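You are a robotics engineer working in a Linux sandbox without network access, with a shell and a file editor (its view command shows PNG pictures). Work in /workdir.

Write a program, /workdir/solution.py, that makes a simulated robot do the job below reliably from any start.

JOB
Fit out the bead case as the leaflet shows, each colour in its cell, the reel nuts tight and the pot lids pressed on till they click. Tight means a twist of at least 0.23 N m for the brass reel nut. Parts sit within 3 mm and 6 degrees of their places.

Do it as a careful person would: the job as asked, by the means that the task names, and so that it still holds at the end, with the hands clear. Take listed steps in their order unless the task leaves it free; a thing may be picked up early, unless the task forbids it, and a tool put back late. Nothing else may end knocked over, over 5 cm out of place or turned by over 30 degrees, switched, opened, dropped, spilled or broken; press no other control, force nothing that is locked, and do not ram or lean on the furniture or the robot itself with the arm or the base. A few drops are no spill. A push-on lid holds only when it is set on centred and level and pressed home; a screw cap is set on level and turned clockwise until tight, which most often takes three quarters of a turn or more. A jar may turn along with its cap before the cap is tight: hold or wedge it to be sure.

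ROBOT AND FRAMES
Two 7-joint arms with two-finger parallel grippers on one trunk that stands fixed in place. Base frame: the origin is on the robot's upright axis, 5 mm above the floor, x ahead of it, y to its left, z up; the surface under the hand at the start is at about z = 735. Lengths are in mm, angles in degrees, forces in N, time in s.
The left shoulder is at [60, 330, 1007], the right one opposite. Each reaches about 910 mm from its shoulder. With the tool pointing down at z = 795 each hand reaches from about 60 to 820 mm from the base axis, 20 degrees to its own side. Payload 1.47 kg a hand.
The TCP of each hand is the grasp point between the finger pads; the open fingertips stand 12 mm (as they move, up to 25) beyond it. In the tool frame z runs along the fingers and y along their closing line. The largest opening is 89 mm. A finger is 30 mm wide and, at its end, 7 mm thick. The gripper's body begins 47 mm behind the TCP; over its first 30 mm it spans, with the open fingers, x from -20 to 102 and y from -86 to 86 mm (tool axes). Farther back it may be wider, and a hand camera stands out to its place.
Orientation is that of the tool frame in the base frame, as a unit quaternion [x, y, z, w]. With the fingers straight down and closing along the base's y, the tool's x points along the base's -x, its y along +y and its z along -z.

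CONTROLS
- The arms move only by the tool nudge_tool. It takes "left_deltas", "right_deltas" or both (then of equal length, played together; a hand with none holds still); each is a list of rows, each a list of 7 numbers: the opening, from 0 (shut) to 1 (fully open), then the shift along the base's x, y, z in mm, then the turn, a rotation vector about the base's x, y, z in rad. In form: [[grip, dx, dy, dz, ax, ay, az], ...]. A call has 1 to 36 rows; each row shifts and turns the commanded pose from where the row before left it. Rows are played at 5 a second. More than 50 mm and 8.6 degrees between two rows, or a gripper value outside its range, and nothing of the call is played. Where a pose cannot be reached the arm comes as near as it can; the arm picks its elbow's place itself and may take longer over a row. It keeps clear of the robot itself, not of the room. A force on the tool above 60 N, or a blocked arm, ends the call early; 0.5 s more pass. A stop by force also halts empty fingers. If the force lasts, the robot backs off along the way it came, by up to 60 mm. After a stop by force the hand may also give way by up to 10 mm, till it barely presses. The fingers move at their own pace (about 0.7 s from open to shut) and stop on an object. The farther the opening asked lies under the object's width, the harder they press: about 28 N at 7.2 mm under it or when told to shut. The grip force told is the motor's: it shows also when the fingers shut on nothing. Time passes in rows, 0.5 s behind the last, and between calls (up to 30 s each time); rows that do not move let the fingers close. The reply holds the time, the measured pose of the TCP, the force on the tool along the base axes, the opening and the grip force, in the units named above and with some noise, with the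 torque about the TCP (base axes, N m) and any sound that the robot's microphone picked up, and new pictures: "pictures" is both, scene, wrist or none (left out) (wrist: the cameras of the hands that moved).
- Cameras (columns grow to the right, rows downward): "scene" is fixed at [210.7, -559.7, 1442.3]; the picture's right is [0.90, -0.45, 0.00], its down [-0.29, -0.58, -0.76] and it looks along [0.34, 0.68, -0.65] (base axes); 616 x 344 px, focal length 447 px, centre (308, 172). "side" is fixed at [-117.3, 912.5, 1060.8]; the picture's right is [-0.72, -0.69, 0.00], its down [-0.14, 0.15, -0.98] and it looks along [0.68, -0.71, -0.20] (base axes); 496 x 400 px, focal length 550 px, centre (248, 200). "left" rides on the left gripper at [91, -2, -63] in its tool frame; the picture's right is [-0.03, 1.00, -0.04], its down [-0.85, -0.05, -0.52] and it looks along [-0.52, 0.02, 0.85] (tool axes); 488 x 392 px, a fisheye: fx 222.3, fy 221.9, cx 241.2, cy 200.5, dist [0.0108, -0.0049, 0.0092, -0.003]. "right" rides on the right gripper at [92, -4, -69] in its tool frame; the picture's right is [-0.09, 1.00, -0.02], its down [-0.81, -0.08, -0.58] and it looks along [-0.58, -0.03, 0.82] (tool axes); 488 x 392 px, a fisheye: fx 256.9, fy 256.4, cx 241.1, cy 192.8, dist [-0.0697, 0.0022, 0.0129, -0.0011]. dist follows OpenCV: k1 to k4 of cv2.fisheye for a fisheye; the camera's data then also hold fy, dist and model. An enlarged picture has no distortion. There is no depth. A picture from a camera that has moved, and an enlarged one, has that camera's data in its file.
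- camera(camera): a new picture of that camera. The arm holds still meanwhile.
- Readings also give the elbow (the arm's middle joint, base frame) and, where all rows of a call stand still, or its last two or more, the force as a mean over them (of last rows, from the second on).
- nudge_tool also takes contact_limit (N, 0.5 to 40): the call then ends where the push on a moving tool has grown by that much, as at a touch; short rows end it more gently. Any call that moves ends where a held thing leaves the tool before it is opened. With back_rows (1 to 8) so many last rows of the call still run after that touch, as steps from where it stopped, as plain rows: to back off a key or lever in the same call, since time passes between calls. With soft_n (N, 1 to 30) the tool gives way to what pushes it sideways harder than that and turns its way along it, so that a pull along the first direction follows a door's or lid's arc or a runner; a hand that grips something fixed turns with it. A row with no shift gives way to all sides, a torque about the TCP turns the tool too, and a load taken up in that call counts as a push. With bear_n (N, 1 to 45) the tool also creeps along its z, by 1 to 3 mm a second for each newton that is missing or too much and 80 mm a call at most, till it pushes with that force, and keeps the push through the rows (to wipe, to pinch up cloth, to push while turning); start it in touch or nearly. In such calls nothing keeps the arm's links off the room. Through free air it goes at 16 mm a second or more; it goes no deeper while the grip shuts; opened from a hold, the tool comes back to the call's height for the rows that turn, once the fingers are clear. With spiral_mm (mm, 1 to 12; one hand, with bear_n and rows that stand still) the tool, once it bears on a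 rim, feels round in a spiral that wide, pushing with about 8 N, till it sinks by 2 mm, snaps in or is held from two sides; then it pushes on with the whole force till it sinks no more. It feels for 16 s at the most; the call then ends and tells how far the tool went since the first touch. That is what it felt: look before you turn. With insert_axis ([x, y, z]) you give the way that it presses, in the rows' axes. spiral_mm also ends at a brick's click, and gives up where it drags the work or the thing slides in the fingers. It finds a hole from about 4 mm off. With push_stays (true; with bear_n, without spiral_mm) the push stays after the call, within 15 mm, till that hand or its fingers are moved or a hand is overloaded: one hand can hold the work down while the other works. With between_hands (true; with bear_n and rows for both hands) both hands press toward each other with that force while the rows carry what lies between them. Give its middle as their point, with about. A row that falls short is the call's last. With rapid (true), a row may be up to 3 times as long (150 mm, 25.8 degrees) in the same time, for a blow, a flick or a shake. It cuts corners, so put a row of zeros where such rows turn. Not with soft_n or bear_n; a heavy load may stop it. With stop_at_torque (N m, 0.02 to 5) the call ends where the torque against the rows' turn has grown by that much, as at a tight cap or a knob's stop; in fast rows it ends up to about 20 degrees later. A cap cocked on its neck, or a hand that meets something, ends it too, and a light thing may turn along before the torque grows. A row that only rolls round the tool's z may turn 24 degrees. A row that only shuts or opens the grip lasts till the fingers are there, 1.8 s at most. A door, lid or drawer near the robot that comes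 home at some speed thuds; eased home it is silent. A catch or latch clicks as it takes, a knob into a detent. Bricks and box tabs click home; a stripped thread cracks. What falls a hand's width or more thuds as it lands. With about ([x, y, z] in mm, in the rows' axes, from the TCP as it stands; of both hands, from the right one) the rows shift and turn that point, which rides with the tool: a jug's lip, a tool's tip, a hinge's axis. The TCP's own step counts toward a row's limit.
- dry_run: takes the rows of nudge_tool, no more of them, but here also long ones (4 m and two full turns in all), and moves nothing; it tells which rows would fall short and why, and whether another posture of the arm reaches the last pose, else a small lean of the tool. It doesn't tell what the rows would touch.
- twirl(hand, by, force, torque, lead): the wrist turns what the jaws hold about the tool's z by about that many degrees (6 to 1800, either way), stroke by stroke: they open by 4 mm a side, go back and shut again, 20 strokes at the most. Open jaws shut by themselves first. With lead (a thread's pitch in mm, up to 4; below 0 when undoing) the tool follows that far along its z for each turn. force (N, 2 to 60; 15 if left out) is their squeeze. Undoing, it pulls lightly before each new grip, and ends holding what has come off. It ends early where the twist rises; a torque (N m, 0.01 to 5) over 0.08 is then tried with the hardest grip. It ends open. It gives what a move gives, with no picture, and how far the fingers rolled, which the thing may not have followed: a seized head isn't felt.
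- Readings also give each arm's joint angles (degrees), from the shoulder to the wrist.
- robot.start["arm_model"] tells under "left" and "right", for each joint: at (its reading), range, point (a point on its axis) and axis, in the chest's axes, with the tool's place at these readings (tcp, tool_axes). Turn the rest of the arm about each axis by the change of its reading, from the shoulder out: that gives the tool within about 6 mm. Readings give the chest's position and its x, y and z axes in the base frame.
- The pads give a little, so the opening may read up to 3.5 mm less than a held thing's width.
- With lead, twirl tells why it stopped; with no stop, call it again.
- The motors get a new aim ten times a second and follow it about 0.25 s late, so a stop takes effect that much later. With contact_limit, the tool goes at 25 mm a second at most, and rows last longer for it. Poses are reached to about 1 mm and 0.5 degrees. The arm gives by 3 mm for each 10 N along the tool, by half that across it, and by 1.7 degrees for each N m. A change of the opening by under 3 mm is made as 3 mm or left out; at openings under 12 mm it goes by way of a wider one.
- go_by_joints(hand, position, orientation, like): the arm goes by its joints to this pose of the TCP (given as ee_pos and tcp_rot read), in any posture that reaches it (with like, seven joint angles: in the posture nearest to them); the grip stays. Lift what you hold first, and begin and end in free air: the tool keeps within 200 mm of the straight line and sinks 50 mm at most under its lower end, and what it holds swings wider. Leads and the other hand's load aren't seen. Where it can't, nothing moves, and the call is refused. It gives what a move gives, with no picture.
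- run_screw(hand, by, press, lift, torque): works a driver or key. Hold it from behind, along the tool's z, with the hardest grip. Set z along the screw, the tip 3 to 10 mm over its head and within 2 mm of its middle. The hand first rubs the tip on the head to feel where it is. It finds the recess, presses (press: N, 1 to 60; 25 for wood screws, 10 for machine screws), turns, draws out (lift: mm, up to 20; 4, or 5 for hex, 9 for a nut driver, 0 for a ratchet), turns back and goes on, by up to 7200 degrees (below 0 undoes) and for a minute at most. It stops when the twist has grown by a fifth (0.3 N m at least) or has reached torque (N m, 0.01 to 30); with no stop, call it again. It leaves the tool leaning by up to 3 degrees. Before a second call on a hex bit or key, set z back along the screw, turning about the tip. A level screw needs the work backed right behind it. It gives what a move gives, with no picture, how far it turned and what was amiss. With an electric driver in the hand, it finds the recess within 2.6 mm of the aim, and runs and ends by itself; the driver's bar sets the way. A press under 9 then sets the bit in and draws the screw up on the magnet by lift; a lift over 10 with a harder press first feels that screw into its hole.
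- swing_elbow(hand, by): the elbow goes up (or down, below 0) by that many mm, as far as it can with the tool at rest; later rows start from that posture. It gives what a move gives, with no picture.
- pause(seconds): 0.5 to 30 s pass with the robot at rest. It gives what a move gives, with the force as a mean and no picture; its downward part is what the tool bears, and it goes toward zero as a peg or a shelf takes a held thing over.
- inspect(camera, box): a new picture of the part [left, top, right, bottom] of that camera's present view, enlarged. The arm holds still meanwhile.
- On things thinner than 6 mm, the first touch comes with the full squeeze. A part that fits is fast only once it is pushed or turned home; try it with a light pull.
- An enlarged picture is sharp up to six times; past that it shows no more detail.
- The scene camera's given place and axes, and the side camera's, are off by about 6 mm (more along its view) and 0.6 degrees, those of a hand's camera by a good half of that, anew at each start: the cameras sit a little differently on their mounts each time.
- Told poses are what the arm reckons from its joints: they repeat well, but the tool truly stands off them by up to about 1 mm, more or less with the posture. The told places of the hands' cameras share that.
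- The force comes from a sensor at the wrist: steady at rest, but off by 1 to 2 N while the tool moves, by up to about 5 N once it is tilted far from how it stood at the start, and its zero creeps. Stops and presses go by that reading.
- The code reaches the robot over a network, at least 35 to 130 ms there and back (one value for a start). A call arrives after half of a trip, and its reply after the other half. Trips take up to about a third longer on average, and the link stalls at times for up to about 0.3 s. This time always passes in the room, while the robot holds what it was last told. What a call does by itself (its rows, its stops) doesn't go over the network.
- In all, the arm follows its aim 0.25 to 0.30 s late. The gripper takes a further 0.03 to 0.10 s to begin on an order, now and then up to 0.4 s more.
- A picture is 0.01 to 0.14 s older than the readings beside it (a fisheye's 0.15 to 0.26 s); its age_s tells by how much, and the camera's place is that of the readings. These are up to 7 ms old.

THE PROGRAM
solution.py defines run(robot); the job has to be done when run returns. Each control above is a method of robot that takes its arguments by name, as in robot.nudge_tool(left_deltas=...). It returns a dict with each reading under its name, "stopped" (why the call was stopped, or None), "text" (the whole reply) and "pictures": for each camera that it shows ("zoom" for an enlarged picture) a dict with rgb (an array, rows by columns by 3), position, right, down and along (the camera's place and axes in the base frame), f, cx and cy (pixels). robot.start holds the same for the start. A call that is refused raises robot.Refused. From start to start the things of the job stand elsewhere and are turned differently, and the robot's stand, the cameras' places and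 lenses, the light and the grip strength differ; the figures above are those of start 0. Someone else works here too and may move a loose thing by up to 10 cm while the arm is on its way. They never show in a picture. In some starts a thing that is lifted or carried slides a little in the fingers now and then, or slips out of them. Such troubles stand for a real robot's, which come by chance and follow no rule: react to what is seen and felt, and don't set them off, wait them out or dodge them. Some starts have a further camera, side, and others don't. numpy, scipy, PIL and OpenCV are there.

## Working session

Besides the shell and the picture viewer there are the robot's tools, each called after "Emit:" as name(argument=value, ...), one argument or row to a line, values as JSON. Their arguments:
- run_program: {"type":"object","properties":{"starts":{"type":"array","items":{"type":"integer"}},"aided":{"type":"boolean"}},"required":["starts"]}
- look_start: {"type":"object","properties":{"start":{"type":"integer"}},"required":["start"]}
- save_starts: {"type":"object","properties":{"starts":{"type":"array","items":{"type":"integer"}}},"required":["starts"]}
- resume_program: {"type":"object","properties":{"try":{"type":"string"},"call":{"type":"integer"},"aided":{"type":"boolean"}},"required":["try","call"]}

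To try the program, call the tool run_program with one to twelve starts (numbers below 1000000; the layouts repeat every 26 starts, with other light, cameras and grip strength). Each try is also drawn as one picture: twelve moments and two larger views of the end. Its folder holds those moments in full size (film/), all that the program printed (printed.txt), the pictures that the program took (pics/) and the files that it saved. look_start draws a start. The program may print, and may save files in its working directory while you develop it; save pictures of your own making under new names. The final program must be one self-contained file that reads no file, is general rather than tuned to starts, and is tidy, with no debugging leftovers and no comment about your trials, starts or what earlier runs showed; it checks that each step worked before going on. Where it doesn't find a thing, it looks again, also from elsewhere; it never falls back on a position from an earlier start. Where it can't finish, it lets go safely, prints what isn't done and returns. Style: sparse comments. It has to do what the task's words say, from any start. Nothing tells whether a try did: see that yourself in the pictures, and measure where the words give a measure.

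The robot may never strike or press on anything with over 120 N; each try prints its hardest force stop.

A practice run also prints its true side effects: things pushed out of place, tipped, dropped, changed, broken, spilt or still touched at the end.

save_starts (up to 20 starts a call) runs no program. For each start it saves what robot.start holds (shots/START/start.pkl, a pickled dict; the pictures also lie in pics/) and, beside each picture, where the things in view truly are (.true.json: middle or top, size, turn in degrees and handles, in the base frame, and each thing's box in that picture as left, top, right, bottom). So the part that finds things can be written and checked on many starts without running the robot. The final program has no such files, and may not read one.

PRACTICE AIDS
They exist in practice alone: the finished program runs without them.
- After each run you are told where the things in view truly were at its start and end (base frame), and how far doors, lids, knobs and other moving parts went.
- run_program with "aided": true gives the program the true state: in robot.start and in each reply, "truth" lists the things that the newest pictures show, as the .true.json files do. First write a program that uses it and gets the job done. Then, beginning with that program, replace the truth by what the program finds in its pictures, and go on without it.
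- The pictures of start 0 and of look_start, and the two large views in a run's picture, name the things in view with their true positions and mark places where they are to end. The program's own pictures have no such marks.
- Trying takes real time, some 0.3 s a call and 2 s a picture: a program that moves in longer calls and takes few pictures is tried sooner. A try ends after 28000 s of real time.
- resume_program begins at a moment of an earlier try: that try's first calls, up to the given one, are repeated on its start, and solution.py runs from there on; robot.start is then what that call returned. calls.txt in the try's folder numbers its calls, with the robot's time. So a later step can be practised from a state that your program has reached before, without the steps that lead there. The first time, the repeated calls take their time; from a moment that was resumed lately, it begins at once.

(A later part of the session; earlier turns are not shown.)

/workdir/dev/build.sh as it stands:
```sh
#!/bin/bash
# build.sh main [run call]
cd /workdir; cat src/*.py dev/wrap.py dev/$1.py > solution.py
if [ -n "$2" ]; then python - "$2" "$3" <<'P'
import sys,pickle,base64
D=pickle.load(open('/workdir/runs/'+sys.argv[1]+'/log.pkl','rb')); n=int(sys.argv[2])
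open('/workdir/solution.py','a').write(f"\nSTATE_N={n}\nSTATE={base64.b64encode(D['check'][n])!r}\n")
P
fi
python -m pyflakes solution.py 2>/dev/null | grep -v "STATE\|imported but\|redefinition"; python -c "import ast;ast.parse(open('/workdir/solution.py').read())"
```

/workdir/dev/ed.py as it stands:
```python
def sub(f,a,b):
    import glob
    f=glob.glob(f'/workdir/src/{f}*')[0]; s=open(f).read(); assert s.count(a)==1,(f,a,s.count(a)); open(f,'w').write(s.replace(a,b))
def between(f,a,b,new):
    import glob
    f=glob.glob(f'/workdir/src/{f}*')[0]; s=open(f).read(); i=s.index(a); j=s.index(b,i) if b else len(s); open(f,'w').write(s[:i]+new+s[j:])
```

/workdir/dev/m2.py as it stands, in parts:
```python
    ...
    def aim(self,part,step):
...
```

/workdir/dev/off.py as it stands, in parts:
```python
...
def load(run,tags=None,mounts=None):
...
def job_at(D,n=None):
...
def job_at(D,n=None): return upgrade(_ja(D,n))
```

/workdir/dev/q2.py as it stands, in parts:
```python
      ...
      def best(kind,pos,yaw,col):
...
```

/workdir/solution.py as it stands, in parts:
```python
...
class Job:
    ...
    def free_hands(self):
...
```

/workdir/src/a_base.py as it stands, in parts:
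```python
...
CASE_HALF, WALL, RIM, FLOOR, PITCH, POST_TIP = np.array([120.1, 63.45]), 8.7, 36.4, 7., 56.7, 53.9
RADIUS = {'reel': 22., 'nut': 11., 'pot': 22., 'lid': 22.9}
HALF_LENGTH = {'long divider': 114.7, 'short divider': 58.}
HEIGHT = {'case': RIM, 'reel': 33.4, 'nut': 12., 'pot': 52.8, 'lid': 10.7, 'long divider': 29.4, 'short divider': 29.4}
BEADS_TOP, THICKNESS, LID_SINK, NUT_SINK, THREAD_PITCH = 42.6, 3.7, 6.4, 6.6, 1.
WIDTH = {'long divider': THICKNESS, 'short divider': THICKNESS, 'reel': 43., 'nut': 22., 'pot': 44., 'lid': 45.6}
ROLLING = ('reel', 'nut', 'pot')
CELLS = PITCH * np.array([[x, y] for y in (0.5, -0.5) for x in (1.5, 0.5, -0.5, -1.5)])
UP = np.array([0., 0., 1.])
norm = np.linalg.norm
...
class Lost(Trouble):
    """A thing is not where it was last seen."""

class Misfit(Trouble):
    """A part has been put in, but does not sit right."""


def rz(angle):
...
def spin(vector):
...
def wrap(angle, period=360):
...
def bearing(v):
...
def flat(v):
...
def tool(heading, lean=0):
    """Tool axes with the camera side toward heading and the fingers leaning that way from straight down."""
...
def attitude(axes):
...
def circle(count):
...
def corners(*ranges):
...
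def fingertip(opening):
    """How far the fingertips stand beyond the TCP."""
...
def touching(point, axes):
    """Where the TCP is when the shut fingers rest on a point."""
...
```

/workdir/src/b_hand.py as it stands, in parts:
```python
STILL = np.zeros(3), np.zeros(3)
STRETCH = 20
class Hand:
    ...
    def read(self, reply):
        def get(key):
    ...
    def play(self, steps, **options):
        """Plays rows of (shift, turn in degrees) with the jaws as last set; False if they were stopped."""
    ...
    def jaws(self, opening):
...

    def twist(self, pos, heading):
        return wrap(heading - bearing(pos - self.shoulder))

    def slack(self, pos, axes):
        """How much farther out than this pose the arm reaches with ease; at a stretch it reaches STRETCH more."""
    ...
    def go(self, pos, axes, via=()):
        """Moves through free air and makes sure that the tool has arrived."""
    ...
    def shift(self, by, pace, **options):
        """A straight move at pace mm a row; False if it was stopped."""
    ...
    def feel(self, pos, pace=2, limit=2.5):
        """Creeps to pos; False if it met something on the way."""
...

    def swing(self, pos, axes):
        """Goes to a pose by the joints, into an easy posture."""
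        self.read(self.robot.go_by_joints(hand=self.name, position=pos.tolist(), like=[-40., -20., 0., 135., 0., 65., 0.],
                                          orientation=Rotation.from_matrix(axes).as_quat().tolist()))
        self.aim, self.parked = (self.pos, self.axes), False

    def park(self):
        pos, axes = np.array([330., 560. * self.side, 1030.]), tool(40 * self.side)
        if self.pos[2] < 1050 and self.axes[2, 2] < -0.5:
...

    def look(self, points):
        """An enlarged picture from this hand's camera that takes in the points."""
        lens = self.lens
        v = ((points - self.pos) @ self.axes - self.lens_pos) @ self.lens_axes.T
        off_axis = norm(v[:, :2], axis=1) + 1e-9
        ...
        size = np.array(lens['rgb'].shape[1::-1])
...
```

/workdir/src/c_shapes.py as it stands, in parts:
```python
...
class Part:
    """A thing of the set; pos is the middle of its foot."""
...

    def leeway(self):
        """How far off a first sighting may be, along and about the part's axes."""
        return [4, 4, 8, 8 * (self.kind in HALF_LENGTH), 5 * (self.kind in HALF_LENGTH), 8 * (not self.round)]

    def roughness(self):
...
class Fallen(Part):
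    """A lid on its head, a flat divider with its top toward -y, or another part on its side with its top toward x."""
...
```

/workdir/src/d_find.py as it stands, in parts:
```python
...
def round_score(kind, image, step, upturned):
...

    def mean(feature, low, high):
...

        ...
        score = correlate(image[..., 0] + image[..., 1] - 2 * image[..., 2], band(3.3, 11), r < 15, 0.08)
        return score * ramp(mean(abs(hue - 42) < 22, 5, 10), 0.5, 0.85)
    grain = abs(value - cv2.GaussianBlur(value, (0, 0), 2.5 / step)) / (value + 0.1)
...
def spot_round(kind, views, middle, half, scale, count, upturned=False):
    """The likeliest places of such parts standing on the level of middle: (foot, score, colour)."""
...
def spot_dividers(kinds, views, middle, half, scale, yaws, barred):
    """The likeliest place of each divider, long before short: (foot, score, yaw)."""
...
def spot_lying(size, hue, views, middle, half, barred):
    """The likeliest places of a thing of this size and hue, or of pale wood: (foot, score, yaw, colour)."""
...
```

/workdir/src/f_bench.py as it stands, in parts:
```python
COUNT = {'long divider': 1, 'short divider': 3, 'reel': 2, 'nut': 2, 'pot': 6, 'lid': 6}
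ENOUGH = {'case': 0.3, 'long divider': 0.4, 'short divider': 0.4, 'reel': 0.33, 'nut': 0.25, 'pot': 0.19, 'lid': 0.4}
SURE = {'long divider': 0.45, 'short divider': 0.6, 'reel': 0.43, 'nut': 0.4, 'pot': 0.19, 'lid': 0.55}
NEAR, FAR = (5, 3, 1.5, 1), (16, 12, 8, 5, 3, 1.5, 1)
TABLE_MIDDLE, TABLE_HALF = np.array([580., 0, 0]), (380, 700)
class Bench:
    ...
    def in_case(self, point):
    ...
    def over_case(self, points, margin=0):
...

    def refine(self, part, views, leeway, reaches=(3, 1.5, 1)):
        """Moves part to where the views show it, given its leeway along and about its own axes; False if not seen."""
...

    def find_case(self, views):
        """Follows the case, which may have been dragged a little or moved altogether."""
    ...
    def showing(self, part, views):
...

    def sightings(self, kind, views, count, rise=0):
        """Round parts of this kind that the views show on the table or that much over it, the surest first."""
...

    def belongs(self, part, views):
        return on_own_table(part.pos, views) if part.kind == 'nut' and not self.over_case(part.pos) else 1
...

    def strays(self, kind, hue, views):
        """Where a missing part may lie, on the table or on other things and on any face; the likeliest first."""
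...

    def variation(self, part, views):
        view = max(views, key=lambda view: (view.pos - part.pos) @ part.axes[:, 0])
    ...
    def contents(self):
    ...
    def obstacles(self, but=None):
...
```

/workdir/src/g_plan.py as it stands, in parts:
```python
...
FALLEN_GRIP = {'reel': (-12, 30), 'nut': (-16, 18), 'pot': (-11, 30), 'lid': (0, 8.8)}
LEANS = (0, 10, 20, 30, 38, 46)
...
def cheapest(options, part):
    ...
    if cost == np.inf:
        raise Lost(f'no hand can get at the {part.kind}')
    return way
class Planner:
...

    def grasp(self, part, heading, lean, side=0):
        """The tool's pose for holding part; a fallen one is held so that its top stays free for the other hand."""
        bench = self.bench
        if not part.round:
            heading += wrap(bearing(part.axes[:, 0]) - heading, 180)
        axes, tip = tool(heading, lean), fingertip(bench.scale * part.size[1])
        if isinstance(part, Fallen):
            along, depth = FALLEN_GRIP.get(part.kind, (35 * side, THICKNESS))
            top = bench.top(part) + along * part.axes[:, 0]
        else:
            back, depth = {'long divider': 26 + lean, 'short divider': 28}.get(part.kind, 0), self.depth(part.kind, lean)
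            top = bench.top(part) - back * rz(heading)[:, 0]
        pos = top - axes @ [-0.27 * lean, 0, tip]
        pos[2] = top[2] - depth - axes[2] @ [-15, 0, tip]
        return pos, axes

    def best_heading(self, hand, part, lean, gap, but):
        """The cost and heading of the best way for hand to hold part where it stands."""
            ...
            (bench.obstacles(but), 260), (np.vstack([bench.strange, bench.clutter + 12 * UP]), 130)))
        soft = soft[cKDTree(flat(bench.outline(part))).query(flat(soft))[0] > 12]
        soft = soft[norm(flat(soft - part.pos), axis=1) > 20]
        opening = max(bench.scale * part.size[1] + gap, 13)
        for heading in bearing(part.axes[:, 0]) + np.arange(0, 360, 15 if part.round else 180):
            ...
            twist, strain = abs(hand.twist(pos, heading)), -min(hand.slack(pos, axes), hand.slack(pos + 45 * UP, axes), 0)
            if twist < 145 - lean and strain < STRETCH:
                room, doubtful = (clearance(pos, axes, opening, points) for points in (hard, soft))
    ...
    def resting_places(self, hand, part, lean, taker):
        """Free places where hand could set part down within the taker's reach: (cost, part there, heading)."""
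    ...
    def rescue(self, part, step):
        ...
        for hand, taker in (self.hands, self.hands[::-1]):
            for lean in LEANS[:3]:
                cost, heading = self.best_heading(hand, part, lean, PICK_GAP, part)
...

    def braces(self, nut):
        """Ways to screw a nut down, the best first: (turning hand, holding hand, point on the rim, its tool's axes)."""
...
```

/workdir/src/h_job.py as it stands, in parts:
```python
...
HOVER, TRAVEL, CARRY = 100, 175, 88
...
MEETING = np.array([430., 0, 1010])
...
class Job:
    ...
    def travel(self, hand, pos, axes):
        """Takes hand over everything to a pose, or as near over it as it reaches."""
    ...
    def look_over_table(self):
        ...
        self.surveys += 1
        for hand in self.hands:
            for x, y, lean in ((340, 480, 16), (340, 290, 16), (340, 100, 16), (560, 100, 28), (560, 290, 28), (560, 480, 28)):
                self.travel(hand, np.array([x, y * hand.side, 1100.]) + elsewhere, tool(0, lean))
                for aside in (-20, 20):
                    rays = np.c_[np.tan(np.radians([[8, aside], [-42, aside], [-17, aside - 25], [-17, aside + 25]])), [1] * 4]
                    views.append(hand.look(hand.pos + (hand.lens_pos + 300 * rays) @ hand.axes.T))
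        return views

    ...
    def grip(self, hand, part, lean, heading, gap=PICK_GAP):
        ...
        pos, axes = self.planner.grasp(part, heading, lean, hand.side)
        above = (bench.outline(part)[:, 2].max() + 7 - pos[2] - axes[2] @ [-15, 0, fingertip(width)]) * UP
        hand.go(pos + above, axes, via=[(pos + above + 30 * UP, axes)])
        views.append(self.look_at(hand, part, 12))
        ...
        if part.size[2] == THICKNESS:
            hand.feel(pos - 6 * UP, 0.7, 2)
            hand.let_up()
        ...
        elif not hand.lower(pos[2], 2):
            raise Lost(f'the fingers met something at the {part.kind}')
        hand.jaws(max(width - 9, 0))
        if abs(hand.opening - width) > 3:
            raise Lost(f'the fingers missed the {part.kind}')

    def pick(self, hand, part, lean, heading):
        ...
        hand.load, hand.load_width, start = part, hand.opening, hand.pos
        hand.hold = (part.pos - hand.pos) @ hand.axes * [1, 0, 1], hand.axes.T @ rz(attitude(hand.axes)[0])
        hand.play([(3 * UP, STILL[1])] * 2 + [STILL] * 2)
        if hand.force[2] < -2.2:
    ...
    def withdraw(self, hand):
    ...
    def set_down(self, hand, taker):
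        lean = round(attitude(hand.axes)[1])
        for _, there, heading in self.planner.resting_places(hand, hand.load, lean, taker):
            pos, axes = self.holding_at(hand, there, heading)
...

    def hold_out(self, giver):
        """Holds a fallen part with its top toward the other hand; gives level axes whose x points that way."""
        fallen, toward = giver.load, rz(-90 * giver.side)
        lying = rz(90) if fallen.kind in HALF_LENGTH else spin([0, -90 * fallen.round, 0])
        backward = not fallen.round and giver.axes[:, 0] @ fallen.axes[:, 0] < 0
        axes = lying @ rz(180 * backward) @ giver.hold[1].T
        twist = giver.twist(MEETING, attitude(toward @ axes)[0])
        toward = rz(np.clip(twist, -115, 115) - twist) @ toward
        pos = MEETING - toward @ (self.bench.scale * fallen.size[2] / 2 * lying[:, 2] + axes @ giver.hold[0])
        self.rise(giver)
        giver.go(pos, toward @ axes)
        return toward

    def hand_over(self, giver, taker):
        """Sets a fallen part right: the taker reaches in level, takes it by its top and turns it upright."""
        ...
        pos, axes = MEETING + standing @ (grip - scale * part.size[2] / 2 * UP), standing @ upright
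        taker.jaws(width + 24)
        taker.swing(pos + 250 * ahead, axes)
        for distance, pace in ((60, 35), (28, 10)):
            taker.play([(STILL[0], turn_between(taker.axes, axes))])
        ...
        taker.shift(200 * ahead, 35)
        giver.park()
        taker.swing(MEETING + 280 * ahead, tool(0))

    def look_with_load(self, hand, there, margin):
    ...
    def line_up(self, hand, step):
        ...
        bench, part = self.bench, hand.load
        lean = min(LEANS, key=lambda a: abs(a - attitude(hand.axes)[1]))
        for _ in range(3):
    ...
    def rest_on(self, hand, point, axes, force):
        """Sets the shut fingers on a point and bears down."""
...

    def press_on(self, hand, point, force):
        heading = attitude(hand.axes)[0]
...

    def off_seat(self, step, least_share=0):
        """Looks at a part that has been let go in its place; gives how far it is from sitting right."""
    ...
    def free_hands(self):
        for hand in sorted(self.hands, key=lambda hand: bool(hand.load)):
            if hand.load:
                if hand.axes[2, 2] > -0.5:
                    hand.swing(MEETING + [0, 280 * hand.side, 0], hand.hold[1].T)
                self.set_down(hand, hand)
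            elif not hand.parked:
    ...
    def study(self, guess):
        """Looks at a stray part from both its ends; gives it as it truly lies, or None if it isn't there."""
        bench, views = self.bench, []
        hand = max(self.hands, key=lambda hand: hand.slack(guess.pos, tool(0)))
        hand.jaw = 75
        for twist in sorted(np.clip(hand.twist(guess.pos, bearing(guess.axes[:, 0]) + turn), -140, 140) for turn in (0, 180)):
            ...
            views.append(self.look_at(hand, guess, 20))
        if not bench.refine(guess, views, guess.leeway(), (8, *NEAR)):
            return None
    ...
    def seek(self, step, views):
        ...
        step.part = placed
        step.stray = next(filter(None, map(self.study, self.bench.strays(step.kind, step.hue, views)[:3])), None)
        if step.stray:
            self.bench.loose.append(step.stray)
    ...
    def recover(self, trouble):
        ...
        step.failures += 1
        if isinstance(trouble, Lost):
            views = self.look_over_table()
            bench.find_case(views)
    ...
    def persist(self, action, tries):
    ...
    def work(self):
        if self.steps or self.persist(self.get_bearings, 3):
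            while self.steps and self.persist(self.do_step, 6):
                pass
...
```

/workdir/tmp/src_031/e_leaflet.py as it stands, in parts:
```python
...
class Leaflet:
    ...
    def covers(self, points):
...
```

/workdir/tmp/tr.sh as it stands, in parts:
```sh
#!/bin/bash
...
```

View /workdir/tmp/a.png

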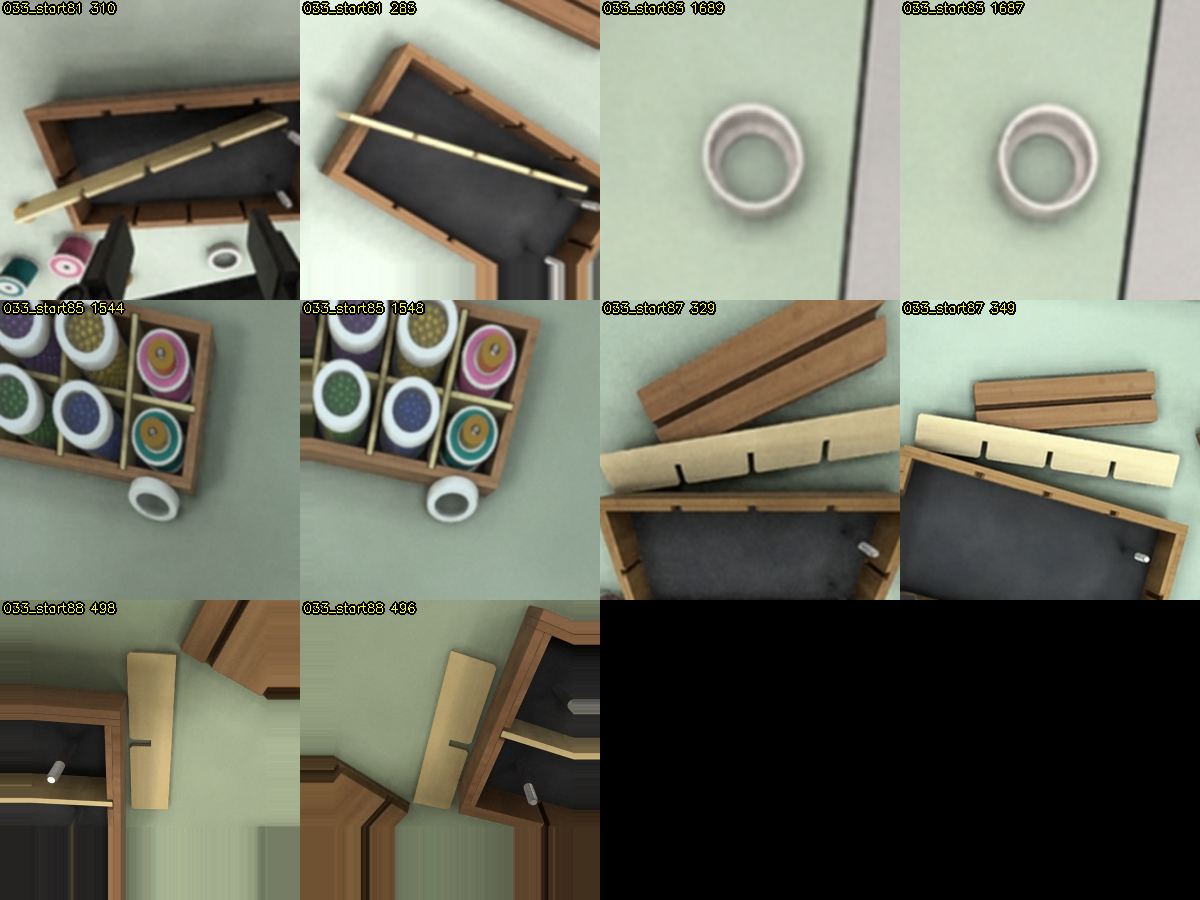

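```bash
cd /workdir; cat > tmp/p.py <<'E'
exec(open('/workdir/dev/off.py').read())
D,V=load('033_start85',['look_over']); job=job_at(D,max(D['check'])); b=job.bench; S=V[-24:]
K=cKDTree([flat(p.pos) for p in b.contents()])
for rise in (0,7,20,36):
    print(rise,[(f[:2].round(),round(s,2)) for f,s,c in spot_round('lid',S,TABLE_MIDDLE+(b.level+rise)*UP,TABLE_HALF,b.scale,8) if K.query(flat(f))[0]>20][:3])
R=[]
f=[f for f,s,c in spot_round('lid',S,TABLE_MIDDLE+(b.level+20)*UP,TABLE_HALF,b.scale,8) if K.query(flat(f))[0]>20][0]
vs=sorted(b.showing(Part('lid',f),S),key=lambda v:norm(v.pos-f))[:4]; t=time.time()
for C in (Part,Fallen):
  for tilt in np.vstack([0*UP,35*circle(6)]):
    p=C('lid',f); p.axes=spin(tilt); p.pos+=10.7*(UP-p.axes[:,2]); b.refine(p,vs,[4,4,8,15,15,0],(8,*NEAR)); print(C.__name__,round(p.share,2),p.pos.round(),p.axes[:,2]) if p.share>.45 else 0
print(time.time()-t)
D,V=load('033_start81',['look_over']); job=job_at(D,max(D['check'])); b=job.bench; S=V[-24:]
for rise in (0,7,20,36):
    (f,s,yaw),=spot_dividers(['long divider'],S,TABLE_MIDDLE+(b.level+rise)*UP,TABLE_HALF,b.scale,range(0,180,2),b.leaflet.covers)
    vs=sorted(b.showing(Part('long divider',f,yaw),S),key=lambda v:norm(v.pos-f))[:6]
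    for pitch in (-8,0,8):
        p=Part('long divider',f,yaw); p.axes=p.axes@spin([0,pitch,0]); b.refine(p,vs,[8,4,8,8,5,8],(8,*NEAR)); print(rise,f.round(),round(s,2),yaw,round(p.share,2),p.pos.round(),p.axes[:,2])
E
python tmp/p.py; grep -B3 "^TROUBLE Refused" runs/033_start85/trace.txt | cut -c1-170;  grep -B5 "shifted in the" runs/033_start8[38]/trace.txt -h | sed -E 's/ +/ /g' | cut -c1-170; tmp/tr.sh 033_start87 140 160 130 | grep -B4 -m1 jaws
```

```text
0 [(array([642., 526.]), 0.62), (array([730., 444.]), 0.6), (array([554., 456.]), 0.57)]
7 [(array([641., 525.]), 0.57), (array([729., 442.]), 0.49), (array([554., 455.]), 0.45)]
20 [(array([ 874., -229.]), 0.48), (array([200., 695.]), 0.47), (array([ 512., -149.]), 0.43)]
36 [(array([646., 529.]), 0.51), (array([769., 574.]), 0.49), (array([645., 620.]), 0.49)]
0.6860654354095459
0 [ 550. -177.  732.] 0.64 76 0.38 [ 550. -177.  732.] [-0.03 -0.14  0.99]
0 [ 550. -177.  732.] 0.64 76 0.38 [ 550. -177.  732.] [0. 0. 1.]
0 [ 550. -177.  732.] 0.64 76 0.39 [ 550. -177.  732.] [0.03 0.14 0.99]
7 [ 552. -171.  739.] 0.87 76 0.56 [ 548. -168.  749.] [ 0.06 -0.17  0.98]
7 [ 552. -171.  739.] 0.87 76 0.43 [ 553. -167.  747.] [-0.07 -0.02  1.  ]
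7 [ 552. -171.  739.] 0.87 76 0.41 [ 552. -172.  742.] [-0.05  0.05  1.  ]
20 [ 552. -170.  752.] 0.76 76 0.73 [ 554. -167.  756.] [-0.08 -0.13  0.99]
20 [ 552. -170.  752.] 0.76 76 0.8 [ 554. -167.  756.] [-0.08 -0.13  0.99]
20 [ 552. -170.  752.] 0.76 76 0.38 [ 552. -170.  752.] [0.03 0.14 0.99]
36 [ 553. -170.  768.] 0.62 78 0.58 [ 551. -166.  757.] [ 0.   -0.15  0.99]
36 [ 553. -170.  768.] 0.62 78 0.4 [ 551. -170.  766.] [ 0.03 -0.02  1.  ]
36 [ 553. -170.  768.] 0.62 78 0.36 [ 553. -170.  768.] [0.03 0.14 0.99]
  #346 t546 L hand_over<do_step<do_step [ 431.1   11.7 1070.7] [-90.   0.] F [ 0.5 -0.2  0.4] T 0.0 o 58.1 q [-16  58  -3 -47]
  #347 t548 R hand_over<do_step<do_step [ 428.9 -229.5 1009.7] [-90. -90.] F [0.8 0.3 1.5] T 0.12 o 42.1 q [-78  56  66  38]
  #348 t550 L swing<park<hand_over [ 329.   560.8 1029.8] [40.1  0. ] F [ 0.5 -0.6  0.5] T 0.0 o 58.1 q [-39  -1   0   0]
TROUBLE Refused it found no way there; nothing moved
 #1334 t1931 R pick<do_step<do_step [ 469.1 -329.3 804.7] [-0.1 0.1] F [-0.1 1.2 -1.6] T 0.02 o 44.5 q [-17 17 -3 2]
 #1335 t1934 R go<travel<line_up [568.5 -77.8 871.4] [35.4 0.4] F [ 0. 1. -1.5] T 0.02 o 44.5 q [ 0 30 -16 1]
 fit see_load<line_up lid [1336] share 0.22 d [0. 0. 0.] [0. 0. 0.] at [568.91 -77.65 845.62] ERR [ 0.88 0.35 -2.38]
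 fit see_load<line_up lid [1336] share 0.31 d [0. 0. 0.] [0. 0. 0.] at [568.91 -77.65 845.62] ERR [ 0.88 0.35 -2.38]
 fit see_load<line_up lid [1336] share 0.35 d [0. 0. 0.] [0. 0. 0.] at [568.91 -77.65 845.62] ERR [ 0.88 0.35 -2.38]
TROUBLE Trouble the lid has shifted in the fingers
--
 #169 t324 R hand_over<do_step<do_step [ 494.7 -217.9 1010.3] [ -89.6 -113. ] F [0.4 0.3 0.7] T -0.08 o 4.1 q [-20 6 60 -46]
 #170 t327 L swing<park<hand_over [ 329.6 559.6 1029.9] [40.1 -0.1] F [-0.3 -0.2 0.3] T -0.01 o 45.2 q [-39 0 0 0]
 #171 t329 R swing<hand_over<do_step [ 540.9 -256.9 1009.9] [0.1 0.2] F [-0.3 -0.1 -0.1] T 0.0 o 4.1 q [-14 23 0 9]
 #172 t333 R go<travel<line_up [581.1 116. 882.3] [84. -0.2] F [-0.2 -0.3 0.1] T 0.01 o 4.1 q [ 23 35 -29 -31]
 fit see_load<line_up long divider [173] share 0.40 d [0. 0. 0.] [0. 0. 0.] at [583.81 141.74 841.94] ERR [-0.19 -1.22 -1.06]
TROUBLE Trouble the long divider has shifted in the fingers
 #154 t289 L ease<grip<pick [636 -69.1 795.3] [-87.6 0] F [-0.4 -0.4 0.2] T -0.01 o 44.0
 #155 t290 L ease<grip<pick [635.5 -69.9 795.4] [-87.6 0.1] F [-0.6 -0.6 0.1] T -0.01 o 44.0
 #156 t295 L feel<grip<pick [635.9 -69.8 780.2] [-87.6 0] F [-0.3 -0.6 0.9] T -0.01 o 44.0 TOUCH26
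 #157 t296 L grip<pick [635.7 -69.9 781.7] [-87.6 0.1] F [-0.6 -0.4 0.4] T -0.01 o 44.0
 #158 t297 L rest<jaws<grip [635.6 -70 782.1] [-87.6 -0.3] F [-0.4 -0.6 0.3] T -0.02 o 22.0 g 0.0
```

```bash
cd /workdir; cat > tmp/p.py <<'E'
exec(open('/workdir/dev/off.py').read())
D,V=load('033_start85',['look_over']); job=job_at(D,max(D['check'])); b=job.bench; S=V[-24:]
f=np.array([512,-149,b.level+20])
vs=sorted(b.showing(Part('lid',f),S),key=lambda v:norm(v.pos-f))[:4]; t=time.time()
for C in (Part,Fallen):
  for tilt in np.vstack([0*UP,35*circle(6)]):
    p=C('lid',f); p.axes=spin(tilt); p.pos+=10.7*(UP-p.axes[:,2]); b.refine(p,vs,[4,4,8,15,15,0],(8,*NEAR)); print(C.__name__,round(p.share,2),p.pos.round(),p.axes[:,2]) if p.share>.4 else 0
E
python tmp/p.py; python dev/crop.py 330 3 033_start83:1336f,033_start88:173f 2>&1 | tail -1; cat dev/crop.py | head -20; cat dev/score.py | head -20
```

```text
Part 0.76 [ 521. -151.  754.] [-0.86  0.22  0.46]
Part 0.46 [ 521. -150.  755.] [-0.86  0.16  0.49]
ValueError: too many values to unpack (expected 2)
exec(open('/workdir/dev/off.py').read())
# crop.py size cols run:n[r|f],..   crops round the fitted part (f: first fit, r: raw)
ims=[]; S=int(sys.argv[1])
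for a in sys.argv[3:]:
    run,ns=a.split(':'); D,V=load(run); V={v.n:v for v in V}
    for n in ns.split(','):
        raw=n.endswith('r'); k0=0 if n.endswith('f') else -1; n=int(n.rstrip('rf')); v=V[n]; f=[f for f in D['fits'] if f['views'][-1:]==[n] and f['kind']!='case'][k0]
        P=Part(f['kind'],f['pos'],0,f['colour']); ax=f['axes']*D['scale']; E=P.edges(np.linalg.solve(ax,v.pos-P.pos)); X=P.pos+E[:,:3]@ax.T; px=v.project(X)[seen(v,X)]
        c=(px.min(0)+px.max(0))/2; h=np.ptp(px,axis=0).max()*float(os.environ.get('M',.7)); k=S/(2*h)
        im=cv2.warpAffine(v.rgb,np.array([[k,0,S/2-k*c[0]],[0,k,S/2-k*c[1]]]),(S,S),flags=cv2.INTER_CUBIC); im=np.clip(im*float(os.environ.get('G',1.1)),0,255).astype(np.uint8)
        if not raw: dots(im,(px-c)*k+S/2,(255,0,0),1)
        ims.append(label(im,f"{run[-2:]} #{n} {v.tag} {f['share']:.2f}"))
tile(ims,int(sys.argv[2]))
exec(open('/workdir/dev/off.py').read())
ALL={}
for run in sorted(g for a in sys.argv[1:] for g in glob.glob(f'/workdir/runs/{a}*')):
    D=pickle.load(open(run+'/log.pkl','rb')); out={}
    for e in D['log']:
        if e['tag']!='off_seat' or not e['truth']: continue
        f=max([f for f in D['fits'] if f['views']==[e['n']] and f['kind']!='case'],key=lambda f:f['share']); k=f['kind']
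        c=[t for t in e['truth'] if 'case' in t['name']][0]; T=[t for t in e['truth'] if t['name'].endswith(k) and norm(t['centre'][:2]-f['pos'][:2])<15]
        if k not in('pot','lid','reel') or not T: continue
        A=f['case'][1]; q=((np.array(T[0]['centre'])-c['centre'])@A)[:2]-CELLS*D['scale']; q=q[norm(q,axis=1).argmin()]
        m=((f['pos']-f['case'][0])@A)[:2]-CELLS*D['scale']; m=m[norm(m,axis=1).argmin()]
        H=rz(attitude(Rotation.from_quat(e['quat']).as_matrix())[0]); out.setdefault(k,[]).append(norm(q)); ALL.setdefault(k,[]).append([*(A[:,:2]@q@H)[:2],*(A[:,:2]@(m-q)@H)[:2]])
    print(run[-7:],{k:round(float(max(v)),1) for k,v in out.items()})
for k,v in ALL.items(): print(k,'true off (heading frame), seen-true',np.mean(v,0),np.std(v,0))
```

```bash
cd /workdir; python dev/crop.py 400 3 033_start83:1336f 033_start88:173f 033_start88:173r; cat > dev/shares.py <<'E'
exec(open('/workdir/dev/off.py').read())
ALL={}
for run in sorted(g for a in sys.argv[1:] for g in glob.glob(f'/workdir/runs/{a}*')):
    D=pickle.load(open(run+'/log.pkl','rb')); best={}
    for f in D['fits']:
        w=f['who'].split('<'); w=w[0] if w[0] in('grip','see_load','off_seat','line_up') else 'find_case' if 'find_case' in w else None
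        if w: k=(w,f['kind'],tuple(f['views'])); best[k]=max(best.get(k,0),f['share'])
    for (w,k,v),s in best.items(): ALL.setdefault((w,k),[]).append((round(float(s),2),run.split('/')[-1].replace('start','')+':'+str(v[-1])))
for k,v in sorted(ALL.items()): v.sort(); print(*k,ENOUGH[k[1]],len(v),'med',v[len(v)//2][0],'|',*[f'{a} {b}' for a,b in v[:4]])
E
python dev/shares.py 029 033
```

```text
find_case case 0.3 1143 med 0.67 | 0.39 029_27:703 0.4 029_35:1095 0.4 029_35:1116 0.4 029_54:1178
grip lid 0.4 350 med 0.9 | 0.02 029_52:844 0.52 033_85:1040 0.61 033_85:1040 0.63 029_31:1058
grip long divider 0.4 85 med 0.81 | 0.34 029_29:144 0.43 029_29:265 0.44 029_29:267 0.44 029_29:290
grip nut 0.25 212 med 0.86 | 0.0 029_31:276 0.42 033_89:685 0.55 033_89:685 0.58 029_37:653
grip pot 0.19 313 med 0.59 | 0.0 033_89:814 0.06 029_56:697 0.24 029_27:722 0.31 029_27:722
grip reel 0.33 112 med 0.97 | 0.0 029_27:201 0.0 029_35:248 0.63 033_89:400 0.68 029_54:244
grip short divider 0.4 159 med 0.85 | 0.58 033_85:126 0.62 033_79:204 0.66 029_60:106 0.68 029_27:113
line_up case 0.3 300 med 0.64 | 0.36 033_89:1512 0.39 033_85:1327 0.39 033_89:447 0.42 029_35:309
off_seat lid 0.4 193 med 0.87 | 0.16 033_83:1692 0.17 033_83:1645 0.18 033_83:1504 0.21 033_83:1551
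off_seat long divider 0.4 33 med 0.8 | 0.19 033_87:265 0.19 033_87:376 0.19 033_88:136 0.21 033_81:138
off_seat nut 0.25 61 med 0.74 | 0.11 033_79:576 0.57 029_54:486 0.58 029_58:449 0.59 029_63:695
off_seat pot 0.19 91 med 0.4 | 0.03 033_78:915 0.28 029_58:718 0.29 033_83:827 0.29 033_89:981
off_seat reel 0.33 32 med 1.0 | 0.08 033_89:391 0.15 033_85:312 0.45 033_89:486 0.76 033_89:459
off_seat short divider 0.4 54 med 0.85 | 0.19 033_88:441 0.21 033_83:248 0.21 033_88:541 0.23 033_88:339
see_load lid 0.4 170 med 0.77 | 0.35 033_83:1336 0.53 029_58:951 0.54 029_31:824 0.56 029_54:942
see_load long divider 0.4 39 med 0.85 | 0.22 029_29:302 0.32 029_29:277 0.4 033_88:173 0.57 033_89:96
see_load nut 0.25 60 med 0.84 | 0.53 033_83:589 0.62 033_85:599 0.63 033_78:341 0.64 029_58:312
see_load pot 0.19 180 med 0.45 | 0.19 029_35:637 0.21 029_27:735 0.23 029_58:625 0.24 033_78:844
see_load reel 0.33 62 med 0.98 | 0.59 029_58:285 0.72 033_89:476 0.8 033_89:445 0.88 029_37:437
see_load short divider 0.4 96 med 0.86 | 0.62 033_85:203 0.64 033_79:217 0.66 029_60:141 0.69 029_58:219
```

View /workdir/tmp/a.png

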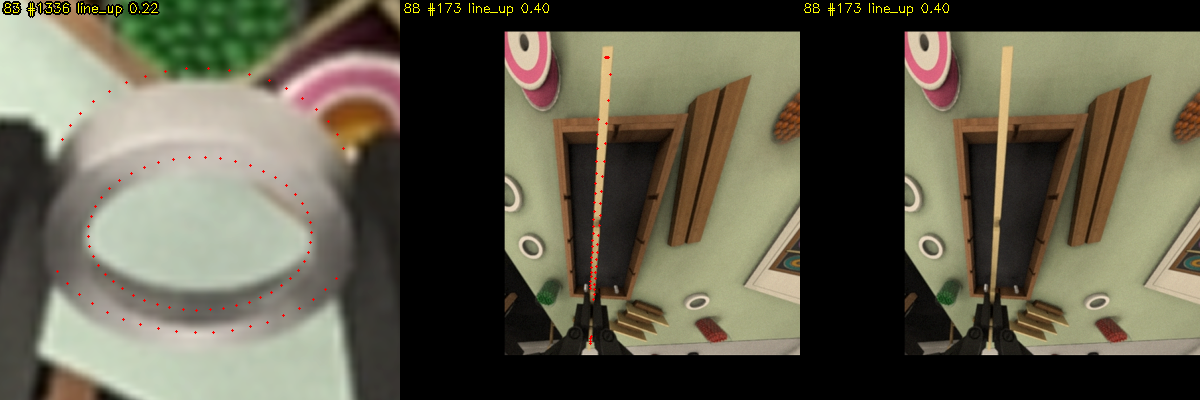

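```bash
cd /workdir; cat > tmp/e.py <<'E'
exec(open('/workdir/dev/ed.py').read())
sub('a_',"class Misfit(Trouble):",'''class Blocked(Lost):
    """A part can't be gripped where it lies."""

    def __init__(self, part):
        super().__init__(f'the fingers do not get at the {part.kind}')
        self.part = part


class Misfit(Trouble):''')
sub('g_',"raise Lost(f'no hand can get at the {part.kind}')","raise Blocked(part)")
sub('h_',"raise Lost(f'the fingers met something at the {part.kind}')","raise Blocked(part)")
sub('h_',"raise Lost(f'the fingers missed the {part.kind}')","raise Blocked(part)")
between('b_',"    def swing(","    def look(",'''    def point(self, direction):
        """Turns the tool on the spot, the shortest way, till the fingers point in that direction."""
        axis = np.cross(self.aim[1][:, 2], direction)
        angle = np.degrees(np.arctan2(norm(axis), self.aim[1][:, 2] @ direction))
        count = int(angle / 6) + 1
        self.play([(STILL[0], angle / count * axis / (norm(axis) + 1e-9))] * count + [STILL] * 2)

    def park(self):
        """Goes out of the way and, by the joints, into an easy posture."""
        pos, axes = np.array([330., 560. * self.side, 1030.]), tool(40 * self.side)
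        if self.pos[2] < 1050:
            with suppress(Trouble):
                self.go(pos + 40 * UP, axes)
        self.read(self.robot.go_by_joints(hand=self.name, position=pos.tolist(), like=[-40., -20., 0., 135., 0., 65., 0.],
                                          orientation=Rotation.from_matrix(axes).as_quat().tolist()))
        self.aim, self.parked = (self.pos, self.axes), True

''')
sub('b_',"""        self.read(self.robot.go_by_joints(hand=self.name, position=pos.tolist(), like=[-40., -20., 0., 135., 0., 65., 0.],
                                          orientation=Rotation.from_matrix(axes).as_quat().tolist()))
""","""        try:
            self.read(self.robot.go_by_joints(hand=self.name, position=pos.tolist(), like=[-40., -20., 0., 135., 0., 65., 0.],
                                              orientation=Rotation.from_matrix(axes).as_quat().tolist()))
        except self.robot.Refused:
            self.go(pos, axes)
""")
between('g_',"    def grasp(","    def best_heading",'''    def grasp(self, part, heading, lean, side=0):
        """The tool's pose for holding part; a fallen one is held so that its top stays free for the other hand."""
        yaw = bearing(part.axes[:, 0])
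        turn = heading - yaw - (0 if part.round else wrap(heading - yaw, 180))
        axes, tip = tool(turn, lean), fingertip(self.bench.scale * part.size[1])
        if isinstance(part, Fallen):
            frame, (along, depth) = rz(yaw), FALLEN_GRIP.get(part.kind, (35 * side, THICKNESS))
        else:
            frame, depth = part.axes, self.depth(part.kind, lean)
            along = {'long divider': -26 - lean, 'short divider': -28}.get(part.kind, 0) * np.cos(np.radians(turn))
        pos = -axes @ [-0.27 * lean, 0, tip]
        pos[2] = -depth - axes[2] @ [-15, 0, tip]
        return self.bench.top(part) + along * part.axes[:, 0] + frame @ pos, frame @ axes

''')
sub('g_',"            if twist < 145 - lean and strain < STRETCH:","            if twist < 145 - abs(attitude(axes)[1]) and strain < STRETCH and axes[2, 2] < -0.66 and axes[2, 0] > -0.35:")
sub('g_',"            for lean in LEANS[:3]:","            for lean in LEANS[:5 if part.round else 3]:")
sub('c_s',"""        return [4, 4, 8, 8 * (self.kind in HALF_LENGTH), 5 * (self.kind in HALF_LENGTH), 8 * (not self.round)]
""","""        return [4, 4, 8, 12, 12, 0] if self.round else [6, 4, 8, 8 * (self.kind in HALF_LENGTH), 5, 8]
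""")
between('f_',"    def sightings(","    def belongs",'''    def sightings(self, kind, views, count):
        """Round parts of this kind that the views show upright on the table, the surest first."""
        found = []
        for foot, score, colour in spot_round(kind, views, TABLE_MIDDLE + self.level * UP, TABLE_HALF, self.scale, count + 6):
            part = Part(kind, foot, 0, colour)
            clear = self.showing(part, views)
            if score < 0.5 or not clear or self.leaflet.covers(foot) or self.over_case(foot):
                continue
            if self.refine(part, clear, [3, 3, 0.3, 0, 0, 0], (3, 2, 1.5)):
                found.append((score * self.belongs(part, clear), part))
        return [part for score, part in sorted(found, key=lambda f: -f[0] - f[1].share / 2) if score > 0.5][:count]

''')
between('f_',"    def strays(","    def variation",'''    def guesses(self, kind, hue, views, middle, half, barred):
        """Spots where such a part seems to rest on the level of middle: (score, the ways that it may lie there)."""
        if kind in HALF_LENGTH:
            for foot, score, yaw in spot_dividers([kind], views, middle, half, self.scale, range(0, 180, 2), barred):
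                yield score, [Part(kind, foot, yaw).tilted([0, pitch, 0]) for pitch in (-8, 0, 8)]
        else:
            for shape in (Part, Fallen)[:1 + (kind == 'lid')]:
                for foot, score, colour in spot_round(kind, views, middle, half, self.scale, COUNT[kind] + 2, shape is Fallen):
                    yield score, [shape(kind, foot, 0, colour).tilted(tilt) for tilt in [0 * UP, *40 * circle(8)]]
        if kind != 'lid':
            size, hue = self.scale * Fallen(kind, middle).size, BRASS_HUE if kind == 'nut' else hue
            for foot, score, yaw, colour in spot_lying(size, hue, views, middle, half, barred):
                yield score, [Fallen(kind, foot, yaw + turn, colour) for turn in range(0, 180, 20 if kind in ROLLING else 180)]

    def strays(self, kind, hue, views, middle, half):
        """Where a missing part may lie, on the table or on other things and on any face; the likeliest first."""
        others = [part for part in self.loose + self.contents() if part.kind == kind or {kind, part.kind} <= {*HALF_LENGTH}]
        known = cKDTree(flat(np.vstack([0 * UP, *(part.pos if part.round else self.outline(part) for part in others)])))
        found = []

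        def barred(points):
            return self.leaflet.covers(points) | (known.query(flat(points))[0] < RADIUS.get(kind, 5))
        for rise in self.scale * np.array([0, FLOOR, 20, RIM, FLOOR + HEIGHT['pot']]):
            for score, ways in self.guesses(kind, hue, views, flat(middle) + (self.level + rise) * UP, half, barred):
                foot = ways[0].pos
                clear = sorted(self.showing(ways[0], views), key=lambda view: norm(view.pos - foot))[:4]
                if score > 0.35 and clear and not (kind in RADIUS and barred(foot)) and self.belongs(ways[0], clear) > 0.5:
                    found += [(score / 2 + part.share, part) for part in ways if self.refine(part, clear, part.leeway(), MIDDLING)]
        parts = [part for _, part in sorted(found, key=lambda f: -f[0]) if part.pos[2] > self.level - 4]
        return [part for i, part in enumerate(parts) if all(norm(flat(part.pos - other.pos)) > 25 for other in parts[:i])]

''')
sub('f_',"NEAR, FAR = (5, 3, 1.5, 1), (16,","NEAR, MIDDLING, FAR = (5, 3, 1.5, 1), (8, 5, 3, 1.5, 1), (16,")
sub('d_',"abs(hue - 42)","abs(hue - BRASS_HUE)")
sub('a_',"ROLLING = ('reel', 'nut', 'pot')","ROLLING, BRASS_HUE = ('reel', 'nut', 'pot'), 42")
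sub('c_s',"    def leeway(self):",'''    def tilted(self, turn):
        self.axes = self.axes @ spin(turn)
        self.pos = self.pos + self.size[2] * (UP - self.axes[:, 2])
        return self

    def leeway(self):''')
s=open('/workdir/src/h_job.py').read().replace("(8, *NEAR)","MIDDLING"); open('/workdir/src/h_job.py','w').write(s)
sub('h_',"""        above = (bench.outline(part)[:, 2].max() + 7 - pos[2] - axes[2] @ [-15, 0, fingertip(width)]) * UP
""","""        tips = pos + corners([-15, 15], [-width / 2, width / 2], [fingertip(width)]) @ axes.T
        above = (bench.outline(part)[:, 2].max() + 7 - tips[:, 2].min()) * UP
""")
sub('h_',"hand.feel(pos - 6 * UP, 0.7, 2)","hand.feel(pos - (4 + width / 2 * abs(part.axes[2, 1])) * UP, 0.7, 2)")
sub('h_',"""        hand.hold = (part.pos - hand.pos) @ hand.axes * [1, 0, 1], hand.axes.T @ rz(attitude(hand.axes)[0])
""","""        up = (UP if isinstance(part, Fallen) else part.axes[:, 2]) @ hand.axes
        hand.hold = (part.pos - hand.pos) @ hand.axes * [1, 0, 1], tool(0, np.degrees(np.arctan2(up[0], -up[2]))).T
""")
sub('h_',"        lean = round(attitude(hand.axes)[1])\n        for _, there, heading in self.planner.resting_places(hand, hand.load, lean, taker):","        for _, there, heading in self.planner.resting_places(hand, hand.load, hand.lean(), taker):")
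sub('h_',"key=lambda a: abs(a - attitude(hand.axes)[1]))","key=lambda a: abs(a - hand.lean()))")
sub('b_',"    def twist(self",'''    def lean(self):
        """How far the tool leans while its load stands upright."""
        return attitude(self.hold[1].T)[1]

    def twist(self''')
between('h_',"    def hold_out(","    def hand_over",'''    def hold_out(self, giver):
        """Holds a fallen part with its top toward the other hand; gives level axes whose x points that way."""
        fallen, toward = giver.load, rz(-90 * giver.side)
        backward = fallen.round or giver.axes[:, 0] @ fallen.axes[:, 0] < 0
        axes = rz(90 * (fallen.kind in HALF_LENGTH) + 180 * backward) @ giver.hold[1].T
        twist = giver.twist(MEETING, attitude(toward @ axes)[0])
        toward = rz(np.clip(twist, -115, 115) - twist) @ toward
        lying = toward @ spin([0, -90 * fallen.round, 0])
        self.rise(giver)
        giver.go(MEETING - lying @ (self.bench.scale * fallen.size[2] / 2 * UP + axes @ giver.hold[0]), toward @ axes)
        giver.point(lying @ axes[:, 2])
        return toward

''')
sub('h_',"""        taker.jaws(width + 24)
        taker.swing(pos + 250 * ahead, axes)
""","""        taker.jaw = width + 24
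        taker.go(pos + 280 * ahead, spin(-90 * toward[:, 1]) @ axes)
        taker.point(-ahead)
""")
sub('h_',"""        giver.park()
        taker.swing(MEETING + 280 * ahead, tool(0))
""","""        for hand in self.hands:
            hand.point(-UP)
""")
sub('h_',"""        for hand in sorted(self.hands, key=lambda hand: bool(hand.load)):
            if hand.load:
                if hand.axes[2, 2] > -0.5:
                    hand.swing(MEETING + [0, 280 * hand.side, 0], hand.hold[1].T)
""","""        for hand in self.hands:
            if hand.axes[2, 2] > -0.5:
                hand.shift(-100 * flat(hand.axes[:, 2]), 25)
                hand.point(-UP)
        for hand in self.hands:
            if hand.load:
""")
sub('h_',"""        step.stray = next(filter(None, map(self.study, self.bench.strays(step.kind, step.hue, views)[:3])), None)
""","""        area, seat = (TABLE_MIDDLE, TABLE_HALF), self.bench.in_case(step.seat)
        if step.taken and step.failures % 3:
            area = (step.taken.pos + seat) / 2, abs(step.taken.pos - seat)[:2] / 2 + 200
        step.stray = next(filter(None, map(self.study, self.bench.strays(step.kind, step.hue, views, *area)[:3])), None)
""")
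between('h_',"    def press_on(","    def off_seat",'''    def pressing_axes(self, hand, point, heading):
        return next((axes for axes in [tool(heading)] + [tool(bearing(point - hand.shoulder), lean) for lean in LEANS]
                     if hand.slack(point + 50 * UP, axes) > 0), tool(heading))

    def press_on(self, hand, point, force):
        self.rest_on(hand, point, self.pressing_axes(hand, point, attitude(hand.axes)[0]), force)
        self.withdraw(hand)

    def drag(self, part):
        """Draws a part into the open under the shut fingertips."""
        top, hand = self.bench.top(part), self.nearest_hand(part)
        axes, by = self.pressing_axes(hand, top, bearing(top - hand.shoulder)), self.planner.way_out(hand, part)
        top[2], hand.jaw = self.bench.outline(part)[:, 2].max(), 0
        self.travel(hand, touching(top, axes) + CARRY * UP, axes)
        if hand.feel(touching(top, axes) + 5 * UP, 5) and not hand.shift((part.pos[2] - top[2] - 6) * UP, 1, contact_limit=2):
            hand.shift(by, 3, bear_n=3)
        self.withdraw(hand)

    def nearest_hand(self, part):
        return max(self.hands, key=lambda hand: hand.slack(part.pos, tool(0)))

''')
sub('h_',"""        bench, views = self.bench, []
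        hand = max(self.hands, key=lambda hand: hand.slack(guess.pos, tool(0)))
""","""        bench, hand, views = self.bench, self.nearest_hand(guess), []
""")
sub('g_',"    def braces(",'''    def way_out(self, hand, part):
        """The shift that best takes part clear of its neighbours and into reach."""
        outline, clutter = flat(self.bench.outline(part)), flat(self.bench.clutter)
        others = cKDTree(np.vstack([flat(self.bench.obstacles(part)), clutter[self.bench.beside(part, clutter)]]))
        return max(45 * circle(24), key=lambda by: min(hand.slack(part.pos + by, tool(0)), 0) + sum(
            np.sqrt(np.minimum(others.query(outline + share * by)[0], 35)).mean() for share in (0.3, 0.6, 1)) * 10)

    def braces(''')
sub('g_',"""        soft = soft[cKDTree(flat(bench.outline(part))).query(flat(soft))[0] > 12]
        soft = soft[norm(flat(soft - part.pos), axis=1) > 20]
""","""        soft = soft[bench.beside(part, soft)]
""")
sub('f_',"    def refine(",'''    def beside(self, part, points):
        """Which points are clear of the part and of its shadow."""
        apart = cKDTree(flat(self.outline(part))).query(flat(points))[0] > 12
        return apart & (abs(flat(points - part.pos) @ part.axes)[:, :2] > 0.4 * part.size[:2]).any(1)

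    def refine(''')
sub('h_',"""        if isinstance(trouble, Lost):
""","""        if isinstance(trouble, Blocked) and trouble.part.size[1] > THICKNESS and not bench.over_case(trouble.part.pos):
            self.drag(trouble.part)
        if isinstance(trouble, Lost):
""")
sub('h_',"self.persist(self.do_step, 6)","self.persist(self.do_step, 8)")
E
python tmp/e.py; for s in 81 83 85 87 88; do echo $s $(awk '/^DROP/{f=1;s=""} f&&/^STEP/{s=$NF;f=0} END{print s}' runs/033_start$s/trace.txt); done; dev/build.sh m1
```

```text
81 138
83 1508
85 1163
87 141
88 348
```

```bash
cd /workdir; cat > dev/multi.sh <<'E'
#!/bin/bash
# multi.sh NSTEPS run:call ...
cd /workdir; cat src/*.py dev/wrap.py dev/m1.py > solution.py
python - "$@" <<'P'
import sys,pickle,base64
S={}
for a in sys.argv[2:]:
    r,n=a.split(':'); n=int(n); D=pickle.load(open(f'/workdir/runs/{r}/log.pkl','rb'))
    t=[float(l.split()[1]) for l in open(f'/workdir/runs/{r}/calls.txt') if l.split()[0]==str(n)][0]; S[t]=(n,base64.b64encode(D['check'][n]))
open('/workdir/solution.py','a').write(f'''
STATES={S!r}
_run=run
def run(robot):
    global STATE,STATE_N
    STATE_N,STATE=STATES[min(STATES,key=lambda t:abs(t-robot.start['time_s']))]; _run(robot)
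def main(job):
    job.steps[0].failures=0
    for _ in range({sys.argv[1]}):
        if not job.steps or not job.persist(job.do_step,5): break
    job.free_hands(); print('next',job.steps and job.steps[0].name)
''')
P
python -m pyflakes solution.py 2>/dev/null | grep -v "STATE\|imported but\|redefinition"
E
chmod +x dev/multi.sh; dev/multi.sh 1 033_start81:138 033_start83:1508 033_start85:1163 033_start87:141 033_start88:348
```

```text
(no output)
```

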